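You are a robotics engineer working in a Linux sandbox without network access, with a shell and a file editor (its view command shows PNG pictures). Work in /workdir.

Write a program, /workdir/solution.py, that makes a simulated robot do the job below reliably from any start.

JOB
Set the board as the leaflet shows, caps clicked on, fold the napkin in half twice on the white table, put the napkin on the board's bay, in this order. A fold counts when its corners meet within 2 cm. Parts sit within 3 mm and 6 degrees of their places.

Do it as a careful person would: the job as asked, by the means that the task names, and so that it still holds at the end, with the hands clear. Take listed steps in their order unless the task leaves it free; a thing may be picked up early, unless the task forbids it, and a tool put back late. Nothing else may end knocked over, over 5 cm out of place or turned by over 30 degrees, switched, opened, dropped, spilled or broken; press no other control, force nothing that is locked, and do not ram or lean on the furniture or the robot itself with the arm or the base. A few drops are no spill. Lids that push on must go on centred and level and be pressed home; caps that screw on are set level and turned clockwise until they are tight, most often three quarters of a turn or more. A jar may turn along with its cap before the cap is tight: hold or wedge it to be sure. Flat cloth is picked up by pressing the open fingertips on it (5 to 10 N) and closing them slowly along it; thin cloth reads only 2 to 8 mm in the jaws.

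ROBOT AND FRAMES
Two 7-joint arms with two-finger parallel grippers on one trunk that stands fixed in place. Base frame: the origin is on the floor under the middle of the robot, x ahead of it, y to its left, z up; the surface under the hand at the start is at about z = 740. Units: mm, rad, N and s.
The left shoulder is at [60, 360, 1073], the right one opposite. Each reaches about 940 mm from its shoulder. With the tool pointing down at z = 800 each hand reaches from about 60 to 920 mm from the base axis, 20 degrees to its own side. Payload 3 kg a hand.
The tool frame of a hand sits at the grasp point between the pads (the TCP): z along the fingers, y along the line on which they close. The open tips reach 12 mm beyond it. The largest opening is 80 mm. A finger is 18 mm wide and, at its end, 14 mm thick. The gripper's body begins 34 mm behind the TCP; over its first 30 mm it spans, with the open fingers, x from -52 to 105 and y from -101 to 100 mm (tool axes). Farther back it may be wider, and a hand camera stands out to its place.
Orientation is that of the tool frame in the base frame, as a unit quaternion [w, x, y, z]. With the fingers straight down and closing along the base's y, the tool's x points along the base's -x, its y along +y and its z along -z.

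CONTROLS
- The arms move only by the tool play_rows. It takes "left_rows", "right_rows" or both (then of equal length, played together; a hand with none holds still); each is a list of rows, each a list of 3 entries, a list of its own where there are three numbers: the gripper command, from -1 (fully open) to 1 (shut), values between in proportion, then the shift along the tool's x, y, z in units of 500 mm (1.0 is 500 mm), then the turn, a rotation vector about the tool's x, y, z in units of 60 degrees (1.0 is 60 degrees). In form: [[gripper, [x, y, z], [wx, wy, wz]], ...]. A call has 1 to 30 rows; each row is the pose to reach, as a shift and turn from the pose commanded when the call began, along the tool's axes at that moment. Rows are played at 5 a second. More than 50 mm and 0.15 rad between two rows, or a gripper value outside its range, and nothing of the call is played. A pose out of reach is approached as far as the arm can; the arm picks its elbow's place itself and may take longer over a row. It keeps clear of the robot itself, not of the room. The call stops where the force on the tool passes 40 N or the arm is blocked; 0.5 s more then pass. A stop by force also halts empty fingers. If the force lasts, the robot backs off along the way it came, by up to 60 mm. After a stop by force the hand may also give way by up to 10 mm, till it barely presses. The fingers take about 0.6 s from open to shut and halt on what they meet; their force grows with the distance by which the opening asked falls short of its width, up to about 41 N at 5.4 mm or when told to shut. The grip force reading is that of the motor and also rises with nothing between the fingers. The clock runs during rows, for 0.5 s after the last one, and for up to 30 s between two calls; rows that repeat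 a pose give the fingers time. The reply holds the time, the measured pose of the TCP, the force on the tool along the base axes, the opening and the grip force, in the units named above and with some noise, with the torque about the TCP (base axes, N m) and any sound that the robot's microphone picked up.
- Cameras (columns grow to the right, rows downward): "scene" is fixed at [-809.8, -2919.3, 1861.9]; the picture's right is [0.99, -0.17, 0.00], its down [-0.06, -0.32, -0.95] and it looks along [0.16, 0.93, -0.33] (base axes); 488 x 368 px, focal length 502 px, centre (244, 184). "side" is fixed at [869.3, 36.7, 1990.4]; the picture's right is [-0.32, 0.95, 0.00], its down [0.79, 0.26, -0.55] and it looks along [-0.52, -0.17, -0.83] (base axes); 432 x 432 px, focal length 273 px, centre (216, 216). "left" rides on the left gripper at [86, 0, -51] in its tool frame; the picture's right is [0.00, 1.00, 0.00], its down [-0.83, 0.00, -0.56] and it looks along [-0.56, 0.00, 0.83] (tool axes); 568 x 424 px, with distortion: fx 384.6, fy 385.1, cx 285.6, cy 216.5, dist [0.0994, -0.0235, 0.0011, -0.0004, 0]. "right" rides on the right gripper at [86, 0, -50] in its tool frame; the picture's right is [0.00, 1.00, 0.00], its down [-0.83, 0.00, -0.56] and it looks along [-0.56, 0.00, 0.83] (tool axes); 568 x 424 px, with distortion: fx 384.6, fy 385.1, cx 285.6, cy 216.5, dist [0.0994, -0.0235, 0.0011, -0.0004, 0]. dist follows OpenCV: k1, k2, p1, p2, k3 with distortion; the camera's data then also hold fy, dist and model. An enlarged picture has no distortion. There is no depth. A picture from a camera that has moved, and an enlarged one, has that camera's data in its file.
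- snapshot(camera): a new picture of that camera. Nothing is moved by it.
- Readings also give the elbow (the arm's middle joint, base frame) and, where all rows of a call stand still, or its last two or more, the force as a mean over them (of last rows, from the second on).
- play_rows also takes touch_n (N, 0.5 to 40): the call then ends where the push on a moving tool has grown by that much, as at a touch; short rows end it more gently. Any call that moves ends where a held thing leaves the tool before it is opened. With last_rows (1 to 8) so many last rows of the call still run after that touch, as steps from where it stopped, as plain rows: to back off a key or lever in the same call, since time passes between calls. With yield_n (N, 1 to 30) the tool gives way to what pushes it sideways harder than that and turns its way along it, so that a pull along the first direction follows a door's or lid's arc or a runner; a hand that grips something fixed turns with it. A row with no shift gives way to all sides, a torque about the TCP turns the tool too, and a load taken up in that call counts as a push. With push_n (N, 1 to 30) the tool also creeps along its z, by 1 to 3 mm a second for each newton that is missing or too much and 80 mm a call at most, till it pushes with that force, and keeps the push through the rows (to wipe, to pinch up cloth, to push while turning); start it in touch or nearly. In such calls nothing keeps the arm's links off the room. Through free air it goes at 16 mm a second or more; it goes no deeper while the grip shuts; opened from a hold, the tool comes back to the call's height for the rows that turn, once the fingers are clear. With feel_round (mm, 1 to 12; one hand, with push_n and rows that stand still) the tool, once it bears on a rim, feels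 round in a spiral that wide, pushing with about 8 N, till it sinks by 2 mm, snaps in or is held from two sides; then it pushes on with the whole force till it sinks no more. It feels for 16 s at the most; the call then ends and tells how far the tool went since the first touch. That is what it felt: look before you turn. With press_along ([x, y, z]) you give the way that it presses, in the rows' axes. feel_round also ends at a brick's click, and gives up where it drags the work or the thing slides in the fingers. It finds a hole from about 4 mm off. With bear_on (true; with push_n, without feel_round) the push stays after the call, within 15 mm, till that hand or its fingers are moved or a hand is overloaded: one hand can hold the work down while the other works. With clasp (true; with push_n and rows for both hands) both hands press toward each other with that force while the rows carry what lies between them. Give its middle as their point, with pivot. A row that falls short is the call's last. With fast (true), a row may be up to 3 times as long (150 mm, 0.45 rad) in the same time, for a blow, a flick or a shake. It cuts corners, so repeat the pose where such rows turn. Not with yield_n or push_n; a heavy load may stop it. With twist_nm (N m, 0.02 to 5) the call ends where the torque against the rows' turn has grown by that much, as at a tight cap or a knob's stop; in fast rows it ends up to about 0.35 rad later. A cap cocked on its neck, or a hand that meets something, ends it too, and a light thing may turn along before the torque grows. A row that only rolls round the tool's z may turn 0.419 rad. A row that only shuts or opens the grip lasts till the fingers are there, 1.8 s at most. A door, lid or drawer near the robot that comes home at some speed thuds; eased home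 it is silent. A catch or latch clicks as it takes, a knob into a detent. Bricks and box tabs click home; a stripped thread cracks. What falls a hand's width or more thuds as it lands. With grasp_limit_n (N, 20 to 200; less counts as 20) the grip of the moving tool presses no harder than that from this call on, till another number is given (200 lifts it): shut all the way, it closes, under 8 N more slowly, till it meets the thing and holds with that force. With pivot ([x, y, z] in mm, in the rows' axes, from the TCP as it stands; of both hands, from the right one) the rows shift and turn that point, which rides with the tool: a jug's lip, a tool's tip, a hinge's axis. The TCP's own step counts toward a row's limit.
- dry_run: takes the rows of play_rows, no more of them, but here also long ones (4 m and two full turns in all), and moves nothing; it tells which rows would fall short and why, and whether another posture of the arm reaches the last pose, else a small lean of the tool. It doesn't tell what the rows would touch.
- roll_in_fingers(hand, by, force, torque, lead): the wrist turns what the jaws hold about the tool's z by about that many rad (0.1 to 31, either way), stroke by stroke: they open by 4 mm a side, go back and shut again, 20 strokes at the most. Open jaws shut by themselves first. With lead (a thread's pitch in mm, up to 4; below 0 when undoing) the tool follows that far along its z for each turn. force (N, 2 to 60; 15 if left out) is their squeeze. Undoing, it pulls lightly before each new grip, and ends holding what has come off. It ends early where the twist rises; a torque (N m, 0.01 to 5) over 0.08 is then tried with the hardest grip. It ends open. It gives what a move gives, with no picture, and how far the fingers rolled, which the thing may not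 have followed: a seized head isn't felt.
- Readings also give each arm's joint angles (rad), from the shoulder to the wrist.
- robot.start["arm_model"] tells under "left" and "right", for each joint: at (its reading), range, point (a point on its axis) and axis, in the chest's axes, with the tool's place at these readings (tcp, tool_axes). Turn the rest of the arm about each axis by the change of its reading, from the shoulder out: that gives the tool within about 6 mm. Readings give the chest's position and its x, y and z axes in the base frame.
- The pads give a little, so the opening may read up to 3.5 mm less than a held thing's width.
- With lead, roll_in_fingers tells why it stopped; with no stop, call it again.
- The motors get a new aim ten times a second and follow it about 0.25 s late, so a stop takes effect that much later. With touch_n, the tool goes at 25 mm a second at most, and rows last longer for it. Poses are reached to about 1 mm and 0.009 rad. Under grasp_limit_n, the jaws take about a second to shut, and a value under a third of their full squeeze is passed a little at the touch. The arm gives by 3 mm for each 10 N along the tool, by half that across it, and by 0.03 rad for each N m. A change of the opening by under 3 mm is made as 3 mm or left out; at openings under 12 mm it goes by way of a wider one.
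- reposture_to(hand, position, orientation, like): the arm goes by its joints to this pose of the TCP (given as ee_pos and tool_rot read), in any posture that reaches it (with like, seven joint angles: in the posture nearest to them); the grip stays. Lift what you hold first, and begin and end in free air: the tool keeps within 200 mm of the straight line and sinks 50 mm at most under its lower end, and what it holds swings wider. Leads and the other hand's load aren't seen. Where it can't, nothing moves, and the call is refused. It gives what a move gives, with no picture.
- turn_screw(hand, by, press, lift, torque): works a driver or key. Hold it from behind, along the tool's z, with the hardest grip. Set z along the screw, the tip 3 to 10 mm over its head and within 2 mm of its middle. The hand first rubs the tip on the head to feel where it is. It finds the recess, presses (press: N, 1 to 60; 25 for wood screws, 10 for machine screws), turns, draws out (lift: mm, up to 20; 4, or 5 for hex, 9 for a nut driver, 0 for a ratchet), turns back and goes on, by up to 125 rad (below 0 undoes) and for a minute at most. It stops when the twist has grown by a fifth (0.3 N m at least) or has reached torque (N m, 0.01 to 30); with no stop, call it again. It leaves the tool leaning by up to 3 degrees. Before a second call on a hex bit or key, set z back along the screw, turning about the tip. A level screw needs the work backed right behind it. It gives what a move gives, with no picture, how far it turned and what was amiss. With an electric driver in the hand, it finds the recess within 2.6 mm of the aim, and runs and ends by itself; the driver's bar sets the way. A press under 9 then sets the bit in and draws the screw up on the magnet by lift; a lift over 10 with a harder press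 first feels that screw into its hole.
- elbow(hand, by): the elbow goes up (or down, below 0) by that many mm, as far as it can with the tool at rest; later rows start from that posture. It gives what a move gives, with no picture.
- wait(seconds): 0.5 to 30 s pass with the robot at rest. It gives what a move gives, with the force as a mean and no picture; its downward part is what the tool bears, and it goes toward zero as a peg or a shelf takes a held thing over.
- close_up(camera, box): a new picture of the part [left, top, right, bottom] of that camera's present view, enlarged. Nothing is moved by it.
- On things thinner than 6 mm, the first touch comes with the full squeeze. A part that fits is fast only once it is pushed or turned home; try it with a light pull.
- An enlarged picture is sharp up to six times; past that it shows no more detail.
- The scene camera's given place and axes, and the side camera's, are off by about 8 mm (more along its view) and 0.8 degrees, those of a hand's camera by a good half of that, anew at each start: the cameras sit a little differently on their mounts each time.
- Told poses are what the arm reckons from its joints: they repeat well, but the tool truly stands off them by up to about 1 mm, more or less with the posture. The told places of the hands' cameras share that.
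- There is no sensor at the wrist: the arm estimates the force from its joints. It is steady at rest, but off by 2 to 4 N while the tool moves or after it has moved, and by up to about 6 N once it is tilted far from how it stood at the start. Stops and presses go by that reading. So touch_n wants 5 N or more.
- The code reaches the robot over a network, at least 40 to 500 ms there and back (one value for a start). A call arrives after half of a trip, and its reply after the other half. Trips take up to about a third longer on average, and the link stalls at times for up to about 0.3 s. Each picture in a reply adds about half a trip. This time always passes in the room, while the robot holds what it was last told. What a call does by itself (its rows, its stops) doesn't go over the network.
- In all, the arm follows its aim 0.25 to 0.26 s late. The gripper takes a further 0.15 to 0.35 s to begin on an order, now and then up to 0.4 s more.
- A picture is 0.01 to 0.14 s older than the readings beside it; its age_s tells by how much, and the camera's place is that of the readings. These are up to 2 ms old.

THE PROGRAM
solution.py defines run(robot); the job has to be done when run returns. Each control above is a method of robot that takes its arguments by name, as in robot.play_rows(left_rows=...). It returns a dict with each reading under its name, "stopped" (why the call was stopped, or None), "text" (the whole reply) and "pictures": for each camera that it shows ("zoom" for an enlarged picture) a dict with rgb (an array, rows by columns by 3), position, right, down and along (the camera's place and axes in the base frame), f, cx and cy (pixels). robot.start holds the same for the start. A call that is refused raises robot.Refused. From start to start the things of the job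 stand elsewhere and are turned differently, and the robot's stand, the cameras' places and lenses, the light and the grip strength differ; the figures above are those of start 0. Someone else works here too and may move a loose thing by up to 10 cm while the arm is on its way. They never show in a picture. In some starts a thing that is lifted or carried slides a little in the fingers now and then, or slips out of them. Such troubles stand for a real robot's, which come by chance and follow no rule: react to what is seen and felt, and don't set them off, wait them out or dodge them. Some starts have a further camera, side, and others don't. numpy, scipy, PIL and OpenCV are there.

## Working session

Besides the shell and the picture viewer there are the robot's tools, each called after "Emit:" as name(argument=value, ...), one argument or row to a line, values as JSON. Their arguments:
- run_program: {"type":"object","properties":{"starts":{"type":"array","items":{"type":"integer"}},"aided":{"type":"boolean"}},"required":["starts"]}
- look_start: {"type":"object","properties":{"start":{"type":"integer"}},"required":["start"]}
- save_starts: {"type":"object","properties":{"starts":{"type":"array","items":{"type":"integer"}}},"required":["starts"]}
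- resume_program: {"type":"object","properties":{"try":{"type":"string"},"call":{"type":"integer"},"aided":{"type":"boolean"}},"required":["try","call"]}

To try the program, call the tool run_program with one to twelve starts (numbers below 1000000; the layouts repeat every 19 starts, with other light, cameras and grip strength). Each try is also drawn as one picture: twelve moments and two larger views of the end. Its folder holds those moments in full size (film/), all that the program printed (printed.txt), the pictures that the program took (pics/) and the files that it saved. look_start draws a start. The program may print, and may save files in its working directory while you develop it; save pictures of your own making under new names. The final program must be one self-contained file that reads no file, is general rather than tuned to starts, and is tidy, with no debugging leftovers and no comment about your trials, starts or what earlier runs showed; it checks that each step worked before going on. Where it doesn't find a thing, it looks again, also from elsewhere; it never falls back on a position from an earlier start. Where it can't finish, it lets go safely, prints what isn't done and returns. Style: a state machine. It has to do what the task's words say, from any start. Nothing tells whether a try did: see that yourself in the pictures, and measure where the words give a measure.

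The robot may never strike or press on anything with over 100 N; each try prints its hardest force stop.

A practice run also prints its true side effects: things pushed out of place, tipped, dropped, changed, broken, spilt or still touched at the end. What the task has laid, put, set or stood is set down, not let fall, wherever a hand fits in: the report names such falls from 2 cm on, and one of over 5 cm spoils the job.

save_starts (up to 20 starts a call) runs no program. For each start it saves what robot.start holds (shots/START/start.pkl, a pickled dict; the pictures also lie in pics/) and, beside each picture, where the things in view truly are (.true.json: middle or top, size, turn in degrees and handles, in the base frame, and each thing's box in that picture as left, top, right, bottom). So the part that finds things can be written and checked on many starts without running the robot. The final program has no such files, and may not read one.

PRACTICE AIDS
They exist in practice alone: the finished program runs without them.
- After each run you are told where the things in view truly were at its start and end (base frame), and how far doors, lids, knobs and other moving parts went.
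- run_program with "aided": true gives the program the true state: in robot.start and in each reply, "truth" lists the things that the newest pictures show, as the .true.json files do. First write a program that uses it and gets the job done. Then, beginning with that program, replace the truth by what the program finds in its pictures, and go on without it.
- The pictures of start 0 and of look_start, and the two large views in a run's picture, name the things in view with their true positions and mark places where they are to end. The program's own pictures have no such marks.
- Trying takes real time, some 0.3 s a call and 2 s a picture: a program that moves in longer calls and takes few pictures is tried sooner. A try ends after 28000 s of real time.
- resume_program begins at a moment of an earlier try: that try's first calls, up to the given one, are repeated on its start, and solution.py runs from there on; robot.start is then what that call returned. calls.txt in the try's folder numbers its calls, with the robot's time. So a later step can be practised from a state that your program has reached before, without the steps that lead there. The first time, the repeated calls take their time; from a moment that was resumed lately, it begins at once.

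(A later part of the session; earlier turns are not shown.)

```bash
cd /workdir; ls; wc -l src/* solution.py; diff -rq src src_v13; ls -d */ | head -100
```

```text
a0.txt
a1.txt
align.pkl
all_truth.txt
base0.py
base1.py
bt.py
build.sh
c1.py
c2.py
cal0.py
cl.py
cmp.py
core.py
cp.py
cs.py
cv.py
debug.py
dev.py
ds.py
e1.py
e2.py
ed.py
exp.py
exp2.py
exp3.py
exp4.py
exp5.py
exp6.py
exp7.py
exp8.py
exp9.py
exp_cloth.py
h_cloth.py
h_drop.py
h_fold.py
h_mix.py
h_track.py
h_var.py
lay.py
layouts.pkl
lg.sh
mklay.py
mont.py
mounts.pkl
par.py
pics
ps.py
ps2.py
ps3.py
ps4.py
ps5.py
pz.py
runs
shots
sn.py
solution.py
src
src_v10
src_v11
src_v12
src_v13
src_v2
src_v3
src_v4
src_v5
src_v6
src_v7
src_v8
src_v9
st.sh
start0
t1.py
t10.py
t11.py
t12.py
t13.py
t14.py
t15.py
t16.py
t17.py
t18.py
t19.py
t2.py
t20.py
t21.py
t22.py
t23.py
t24.py
t25.py
t26.py
t27.py
t28.py
t29.py
t3.py
t30.py
t31.py
t32.py
t33.py
t34.py
t35.py
t36.py
t37.py
t38.py
t39.py
t4.py
t40.py
t41.py
t42.py
t43.py
t44.py
t45.py
t46.py
t47.py
t48.py
t49.py
t5.py
t50.py
t51.py
t52.py
t53.py
t6.py
t7.py
t8.py
t9.py
t_cal.py
t_col.py
t_det.py
t_fit.py
t_ring.py
v
vl.py
zm.py
    59 src/00_head.py
   197 src/10_arms.py
   120 src/20_view.py
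   165 src/30_board.py
   353 src/40_parts.py
   139 src/50_room.py
    68 src/60_cloth.py
   180 src/70_work.py
   621 src/75_setting.py
   211 src/80_folding.py
    56 src/90_job.py
  2169 solution.py
  4338 total
pics/
runs/
shots/
src/
src_v10/
src_v11/
src_v12/
src_v13/
src_v2/
src_v3/
src_v4/
src_v5/
src_v6/
src_v7/
src_v8/
src_v9/
start0/
v/
```

```bash
cd /workdir; cat src/80_folding.py
```

```text
# ---------------------------------------------------------------- folding the napkin

class Folding(Workplace):
    """The states that fold the napkin and bring it to the bay. Each move ends with a look at the napkin."""

    def expect(self, middle, angle, size):
        """Say how the napkin should lie now; its x axis points from the first fold to the open edge."""
        self.napkin = Outline(None, vec(*middle[:2], TABLE), angle, size * vec(1, 1))
        return self.look_at_napkin

    def look_at_napkin(self):
        """Look from above till all of the napkin has been seen."""
        if self.napkin is None:
            self.expect(on_board(self.board, *FREE_SPOT), self.board[2], NAPKIN)
        near, angle, views = self.napkin.middle, self.napkin.angle, []
        for x, y in [(0, 0)] + [(x, y) for y in (0, 150, -150) for x in (-100, 100)]:
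            views.append(self.look("left", near + vec(x, y, 0), 400 if views else 190 + 0.75 * self.napkin.size.max()))
            napkin = napkin_outline(views, self.whites["left"], near, ground(self.board, near) + 3, angle)
            if napkin and napkin.whole:
                break
        else:
            raise Failed("the napkin is not to be seen")
        self.napkin = napkin
        return self.judge_napkin

    def judge_napkin(self):
        """Go on according to how the napkin lies."""
        napkin, spot = self.napkin, in_board_axes(self.board, self.napkin.middle)
        self.tries["napkin"] += 1
        if self.tries["napkin"] > 25:
            raise Failed("the napkin does not follow the fingers")
        if napkin.area > 0.62 * NAPKIN ** 2:
            flat, free = napkin.fits(NAPKIN + 7, 12), (abs(spot - FREE_SPOT) < (24, 48)).all()
            if not (flat and free) and self.tries["pull"] < 3:
                return self.pull_clear
            if napkin.fits(NAPKIN + 7, 25):
                return self.pinch_middle
        x, y = spot - vec(LANE, 0)
        if napkin.fits(vec(NAPKIN / 2 + 2, NAPKIN + 4), 14):
            return self.pinch_end
        if not napkin.fits(NAPKIN / 2 + 3, 20):
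            raise Failed("the napkin is not folded true")
        if np.hypot(x, y) < 50:
            self.home.append("napkin")
            return self.check_board
        if abs(napkin.angle - self.board[2] - 135) > 8 or abs(x) > 15 or not -18 < y - RUN_UP < 40:
            return self.turn_napkin
        return self.pinch_corner

    def bear_on(self, poses, opening, force):
        """Set the open fingertips down on the cloth and press, if it still lies as it was seen."""
        arms = self.arms
        arms.openings.update({hand: opening for hand in poses})
        for above, step in ((40, 45), (7, 17)):
            arms.follow({hand: [shifted(pose, above * UP)] for hand, pose in poses.items()}, step=step)
        if not all(lies_as_seen(self.view(hand), self.whites[hand], self.napkin, self.board) for hand in poses):
            raise Failed("the napkin is not where it was seen")
        arms.follow({hand: [pose] for hand, pose in poses.items()}, step=3)
        arms.grip(list(poses), *[opening] * 4, push_n=force, grasp_limit_n=200)

    def sweep(self, way, force, last):
        """Close the left hand along the cloth, while the finger ahead keeps it pinned."""
        arms = self.arms
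        start, first = arms.pose("left"), arms.openings["left"]
        openings = np.repeat(np.linspace(first, 12, 9)[1:], 2)
        for _ in range(5):
            start[2] = arms.pose("left")[2]
            poses = [shifted(start, way * (first - opening) / 2) for opening in openings]
            stop = arms.play({"left": arms.rows("left", poses, openings)}, push_n=force)
            openings = openings[openings < arms.width("left") + 1]
            if not stop or arms.width("left") < 14:
                break
        if stop:
            arms.grip_pushing("left", force, *[12] * 4)
        arms.grip_pushing("left", force, last, last)
        if arms.width("left") > last + 3.8:
            arms.grip_pushing("left", force, last, last)

    def slide(self, start, end):
        """Press on the napkin with the left hand and take it along over the table."""
        arms = self.arms
        self.travel("left", shifted(start, 60 * UP))
        self.bear_on({"left": start}, 60, 8)
        arms.move("left", at_height(end, arms.pose("left")[2]), step=5, push_n=8)
        arms.shift("left", 70 * UP, step=20)

    def pull_clear(self):
        """Draw the open napkin by its leading side away from whatever it lies against."""
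        napkin, goal = self.napkin, on_board(self.board, *FREE_SPOT, TABLE)
        self.tries["pull"] += 1
        ahead = 85 * unit(goal - napkin.middle) + (TIPS_DOWN - TABLE) * UP
        self.slide(pose_of(napkin.middle + ahead), pose_of(goal + ahead))
        return self.expect(goal, napkin.angle, NAPKIN)

    def side_by_side(self, middle, angle, z, apart=232):
        """Poses of both hands on a line across the napkin, closing along the angle, cameras outward."""
        return {hand: pose_of(vec(*middle[:2], z) + side * apart / 2 * level(angle + 90), angle - side * 90)
                for hand, side in zip(HANDS, (-1, 1))}

    def move_both(self, middle, angle, z, step):
        paths = {hand: [pose] for hand, pose in self.side_by_side(middle, angle, z).items()}
        self.arms.follow(paths, step=step, cloth=True)

    def pinch_middle(self):
        """Pinch up the napkin's middle line with both hands; a bent arm is stiff, and must press more lightly."""
        arms, napkin = self.arms, self.napkin
        middle = np.mean([napkin.corner(direction) for direction in (45, 135, 225, 315)], 0)
        above = self.side_by_side(middle, napkin.angle, TABLE + 200, 260)
        self.travel("left", above["left"])
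        arms.move("right", above["right"])
        self.tries["pleat"] += 1
        opening, thickest = PLEAT_TRIES[min(self.tries["pleat"], len(PLEAT_TRIES)) - 1]
        poses = self.side_by_side(middle, napkin.angle, TIPS_DOWN)
        force = float(np.interp(norm(poses["left"][:2] - SHOULDERS["left"][:2]), (400, 460), (6, 10)))
        self.bear_on(poses, opening, force)
        jolted = "passed its limit" in arms.grip(HANDS, 0, 0, push_n=force)
        if jolted or not (1 < arms.width("right") < thickest and 1 < arms.width("left") < 4.6):
            arms.grip_pushing(HANDS, 5, 20, 40, 54, 60)
            raise Failed("the fingers did not take one clean pleat")
        self.move_both(middle, napkin.angle, TIPS_DOWN + HANG + 21, 12)
        return self.first_fold

    def first_fold(self):
        """Lay down the napkin that hangs by its middle, drawing the fold towards the robot."""
        angle, end = self.board[2], on_board(self.board, np.clip(430 - self.board[0], -115, -45), 290)
        self.move_both(end + 1.35 * HANG * level(angle), angle, TIPS_DOWN + HANG + 21, 6)
        self.move_both(end, angle, TIPS_DOWN + 5, 10.5)
        self.arms.grip(HANDS, 30, OPEN, OPEN)
        self.move_both(end, angle, TABLE + 180, 36)
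        return self.expect(end + 50 * level(angle), angle, vec(NAPKIN / 2, NAPKIN))

    def pinch_end(self):
        """Take both layers of the folded napkin's left end."""
        left, right = self.napkin.corner(45), self.napkin.corner(-45)
        along = unit(left - right)
        point = left + 63 * np.cross(UP, along) + (5 - 53 / 2) * along
        pose = at_height(pose_of(point, heading(along) - 90, 0, -1.2), TIPS_DOWN)
        self.travel("left", shifted(pose, 60 * UP))
        self.bear_on({"left": pose}, 53, 8)
        self.sweep(-along, 8, 4)
        self.tries["end"] += 1
        thickest = 7.8 if self.tries["end"] < 3 else 20
        if not 3 < self.arms.width("left") < thickest or self.arms.squeeze("left") < 1.5:
            self.undo_sweep(-along, 53)
            raise Failed("the fingers did not take both layers cleanly")
        return self.second_fold

    def undo_sweep(self, way, opening):
        start = self.arms.pose("left")
        openings = np.linspace(12, opening + 8, 10)
        poses = [shifted(start, -way * (width - 12) / 2) for width in openings]
        self.arms.play({"left": self.arms.rows("left", poses, openings)}, push_n=5)
        self.arms.openings["left"] = opening + 8

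    def second_fold(self):
        """Carry that end over in an arc, lay it just beyond the other end, and smooth the corners down."""
        arms, napkin = self.arms, self.napkin
        left, right = napkin.corner(45), napkin.corner(-45)
        along, start = unit(left - right), arms.pose("left")
        angle, radius = heading(along) - 90, (start[:3] - (left + right) / 2) @ along
        arc = [pose_of(vec(*start[:2], TIPS_DOWN + 1 + 12 * t) + 0.9 * radius * np.sin(np.pi * t) * UP
                       - (radius + 3.5) * (1 - np.cos(np.pi * t)) * along + 2 * t * level(angle), angle)
               for t in np.linspace(0, 1, 25)[1:]]
        self.expect(napkin.point(0, -NAPKIN / 4), angle, NAPKIN / 2)
        arms.move("left", *arc, cloth=True)
        arms.grip("left", 20, 40, 40)
        arms.shift("left", 70 * UP, step=20)
        corner = at_height(pose_of(right + 16 * along + 15 * np.cross(UP, along), angle - 90), TIPS_DOWN + 4)
        arms.openings["left"] = 30
        arms.move("left", shifted(corner, 43 * UP))
        arms.move("left", corner, step=8)
        arms.grip("left", *[30] * 4, push_n=5)
        arms.shift("left", 60 * UP, step=8)
        return self.look_at_napkin

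    def turn_napkin(self):
        """Slide the napkin round till its closed corner, where all layers join, faces the bay."""
        goal, angle = on_board(self.board, LANE, RUN_UP), self.board[2] + 135
        swing = angle - self.napkin.angle
        self.slide(pose_of(self.napkin.point(0, 0, TIPS_DOWN + 4), -swing / 2), pose_of(goal, swing / 2))
        return self.expect(goal, angle, NAPKIN / 2)

    def pinch_corner(self):
        """Take all four layers at the closed corner."""
        napkin = self.napkin
        back = level(napkin.angle - 45)
        depth = napkin.border @ back[:2]
        tip = vec(*napkin.border[abs(depth - depth.min() - 22) < 3].mean(0), TIPS_DOWN + 3) - 22 * back
        inside, opening, force = 33, 47, 14
        pose = pose_of(tip + (inside - opening / 2) * back, napkin.angle - 135, 0, 1.2)
        self.travel("left", shifted(pose, 60 * UP))
        self.bear_on({"left": pose}, opening, force)
        self.sweep(back, force, 4.5)
        if self.arms.width("left") > 20:
            self.undo_sweep(back, opening)
            raise Failed("the fingers did not take the corner cleanly")
        return self.drag_into_bay

    def drag_into_bay(self):
        """Lift that corner over the board's rim and draw the rest after it, so that the layers trail alike."""
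        arms, start = self.arms, self.arms.pose("left")
        z, back = TABLE + 54, level(self.board[2] + 90)
        end = pose_of(on_board(self.board, LANE, -64, z), self.board[2])
        arms.move("left", at_height(shifted(start, -8 * back), z), step=8, cloth=True)
        arms.move("left", shifted(end, 25 * back), step=10, cloth=True)
        arms.move("left", at_height(end, BAY_FLOOR + 19), step=6, cloth=True)
        arms.grip("left", 18, 26, 26)
        arms.shift("left", 80 * UP, step=20)
        return self.expect(on_board(self.board, *BAY_MIDDLE), self.napkin.angle, NAPKIN / 2)
```

```bash
cd /workdir; cat pz.py; ls runs | tail -15; ls runs/060_start1252 runs/060_start1252/film; cat runs/060_start1252/printed.txt | tail -30; ls runs/060_start1252/pics | grep png | tail -30
```

```text
# pictures of a final run: python pz.py RUN cols scale i0 i1 (indices into the hand pictures)
from sn import *
import json, os
def pics(run):
    out=[]
    for f in sorted(glob.glob(f'runs/{run}/pics/*.json')):
        b=os.path.basename(f)[:-5]
        if b.startswith('000') or 'true' in b: continue
        p={k:(np.array(v) if isinstance(v,list) and k!='dist' else v) for k,v in json.load(open(f)).items()}
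        p['rgb']=cv2.imread(f[:-5]+'.png')[...,::-1].copy(); p['cam']=b[4:]; p['n']=b[:3]; out.append(p)
    return out
def calib(P,B):
    M={};W={}
    for hand,sl in (('left',slice(2,7)),('right',slice(7,12))):
        V=[View(p,np.zeros(7)) for p in P[sl]]; B,M[hand],sh=fit_mount(V,B); W[hand]=table_colour(V,B)
    return B,M,W
if __name__=='__main__':
    P=pics(sys.argv[1]); idx=list(range(len(P)))[int(sys.argv[4]):int(sys.argv[5]) or None]
    sheet([label(P[i]['rgb'].copy(),'%d %s'%(i,P[i]['cam'])) for i in idx],int(sys.argv[2]),s=float(sys.argv[3]))
def hand_pose(p):
    A=np.stack([p[k] for k in ('right','down','along')],1); T=np.array([[0,1,0],[-.829,0,-.559],[-.559,0,.829]]).T
    u,_,vt=np.linalg.svd(A@np.linalg.inv(T)); R=u@vt; y,pi,r=Rotation.from_matrix(R@DOWN).as_euler('ZYX',degrees=True)
    return pose_of(p['position']-R@vec(86,0,-50.5),y,-pi,r)
059_start1221
059_start1223
060_start1236
060_start1238
060_start1239
060_start1240
060_start1241
060_start1243
060_start1244
060_start1245
060_start1248
060_start1250
060_start1251
060_start1252
x022_start253
runs/060_start1252:
calls.txt
film
film.png
pics
printed.txt
solution.py

runs/060_start1252/film:
00_0s.png
01_25s.png
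02_66s.png
03_95s.png
04_127s.png
05_184s.png
06_229s.png
07_325s.png
08_404s.png
09_503s.png
10_692s.png
11_754s.png
The board is set and the napkin lies in its bay.
330_right.png
334_left.png
338_left.png
342_left.png
345_left.png
353_left.png
364_left.png
370_right.png
373_right.png
379_right.png
386_right.png
389_right.png
396_right.png
399_right.png
408_right.png
418_right.png
421_right.png
424_right.png
428_left.png
433_right.png
434_left.png
447_left.png
452_left.png
467_left.png
472_left.png
479_left.png
483_left.png
498_left.png
502_right.png
505_right.png
```

```bash
cd /workdir; cat runs/060_start1239/printed.txt | tail -40; cat src/90_job.py; cat src/60_cloth.py
```

```text
carry: it slipped out of the fingers
carry: it slipped out of the fingers
carry: it slipped out of the fingers
The board is set and the napkin lies in its bay.
# ---------------------------------------------------------------- the job

class Job(Setting, Folding):
    """The state machine."""

    def __init__(self, robot):
        super().__init__(robot)
        self.slipped = False    # whether the last trouble was that a part left the fingers
        self.stuck = False      # whether the troubles have become too many to go on

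    def run(self):
        state = self.find_board
        while state:
            try:
                state = state()
            except Exception as trouble:
                print(f"{state.__name__}: {trouble}")
                self.tries["trouble"] += 1
                self.tries[str(trouble)] += 1
                self.stuck |= self.tries["trouble"] > 20 or self.tries[str(trouble)] > 5
                self.slipped = isinstance(trouble, Dropped)
                state = self.recover if self.tries["trouble"] < 25 else self.report

    def recover(self):
        """After a trouble: get rid of what is held, rise, and take the job up again where it stands."""
        arms = self.arms
        if self.held is not None:
            hand = self.plan.hand
            if not self.slipped and arms.width(hand) > 4:
                return self.put_back
            self.lose(self.part, in_base_axes(self.held, arms.pose(hand)).foot)
            self.held = None
        for hand in HANDS:
            pose = arms.pose(hand)
            if stretch(hand, pose) > STRETCH[1] + 3:
                arms.shift(hand, 30 * UP - 30 * level(arm_heading(hand, pose)))
            if pose[2] < TABLE + 170:
                arms.grip(hand, *[min(OPEN, max(arms.openings[hand], arms.width(hand) + 12))] * 2)
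                arms.move(hand, within_reach(hand, shifted(arms.pose(hand), 60 * UP)), step=12)
        if self.stuck:
            return self.finish
        return self.look_at_napkin if self.napkin and "napkin" not in self.home else self.choose

    def finish(self):
        for hand in HANDS:
            self.arms.openings[hand] = OPEN
            self.park(hand)
        return self.report

    def report(self):
        undone = [name for name in [*PARTS, "napkin"] if name not in self.home]
        print(f"Not done: {', '.join(undone)}." if undone else "The board is set and the napkin lies in its bay.")


def run(robot):
    Job(robot).run()
# ---------------------------------------------------------------- the napkin

NAPKIN = 261.0
FREE_SPOT = vec(-48, 305)   # where it lies clear of the board, the table's edge and all else, in the board's axes
HANG = 103.5                # how far the napkin hangs below fingers that hold its middle
LANE = -62.0                # the line across the board along which it is drawn into the bay
RUN_UP = 250.0              # how far beside the board's middle it lies before that
TIPS_DOWN = TABLE + 13      # height of the grasp point with the fingertips on flat cloth
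PLEAT_TRIES = [(48, 3.3), (52, 3.3), (46, 3.3), (50, 4.6)]      # opening to start from, thickest pleat to accept


@dataclass
class Outline:
    """The napkin's border as seen from above, and the least oblong round it."""
    border: np.ndarray
    middle: np.ndarray
    angle: float
    size: np.ndarray
    area: float = 0.0
    whole: bool = False

    def point(self, x, y, z=TABLE):
        """A point given in the oblong's axes."""
        return vec(*self.middle[:2], z) + turn("z", self.angle) @ vec(x, y, 0)

    def corner(self, direction):
        """The corner that points in a direction, counted from the oblong's x axis."""
        outward = level(self.angle + direction)
        depth = self.border @ outward[:2]
        return vec(*self.border[depth > depth.max() - 1].mean(0), TABLE) + 1.5 * outward

    def fits(self, size, tolerance):
        return bool((abs(self.size - size) < tolerance).all() and self.area > 0.8 * self.size.prod())


def napkin_outline(views, white, near, z, angle):
    """The outline of the red cloth near a point, with the oblong's axes nearest to that angle; or None."""
    xs, ys = near[0] + span(330, 1), near[1] + span(400, 1)
    red, seen = 0.0, 0.0
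    for view in views:
        mask, valid = view.flat(colour_mask(view, white, "red"), xs, ys, z)
        red, seen = red + mask * valid, seen + valid
    mask = cv2.morphologyEx(np.uint8(red > 0.55 * seen), cv2.MORPH_OPEN, np.ones((3, 3)))
    mask = cv2.morphologyEx(mask, cv2.MORPH_CLOSE, np.ones((5, 5)))
    borders = cv2.findContours(mask, cv2.RETR_EXTERNAL, cv2.CHAIN_APPROX_NONE)[0]
    cells = max(borders, key=cv2.contourArea, default=None)
    if cells is None or cv2.contourArea(cells) < 3000:
        return None
    rows, columns = cells[:, 0, 1], cells[:, 0, 0]
    whole = bool(cv2.erode(np.uint8(seen > 0), np.ones((7, 7)), borderValue=0)[rows, columns].all())
    border = np.c_[xs[rows], ys[columns]]
    angle += (cv2.minAreaRect(np.float32(border))[2] - angle + 45) % 90 - 45
    axes = turn("z", angle)[:2, :2]
    low, high = (border @ axes).min(0), (border @ axes).max(0)
    return Outline(border, vec(*axes @ (low + high) / 2, TABLE), angle, high - low + 1, cv2.contourArea(cells), whole)


def lies_as_seen(view, white, outline, board):
    """Whether a close picture shows the napkin within the outline found before, where the board does not hide it."""
    points = outline.middle + grid(span(220, 3), span(220, 3), [3])
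    depth = np.array([cv2.pointPolygonTest(np.float32(outline.border[::8]), tuple(p[:2]), True) for p in points])
    pixels = view.project(points)
    sight = points + (view.eye - points) * (BOARD_TOP - TABLE) / (view.eye[2] - TABLE)
    telling = view.shows(pixels) & (ground(board, sight) == TABLE) & (abs(depth) > 7) & (abs(depth) < 25)
    red = sample(colour_mask(view, white, "red"), pixels[telling]) > 0.5
    return bool(np.sum(red != (depth[telling] > 0)) <= 0.25 * len(red))
```

```bash
cd /workdir; python pz.py 060_start1252 4 0.75 73 85; cp v/a.png v/a1252.png; python pz.py 060_start1239 8 0.38 14 70; cp v/a.png v/a1239.png
```

```text
(no output)
```

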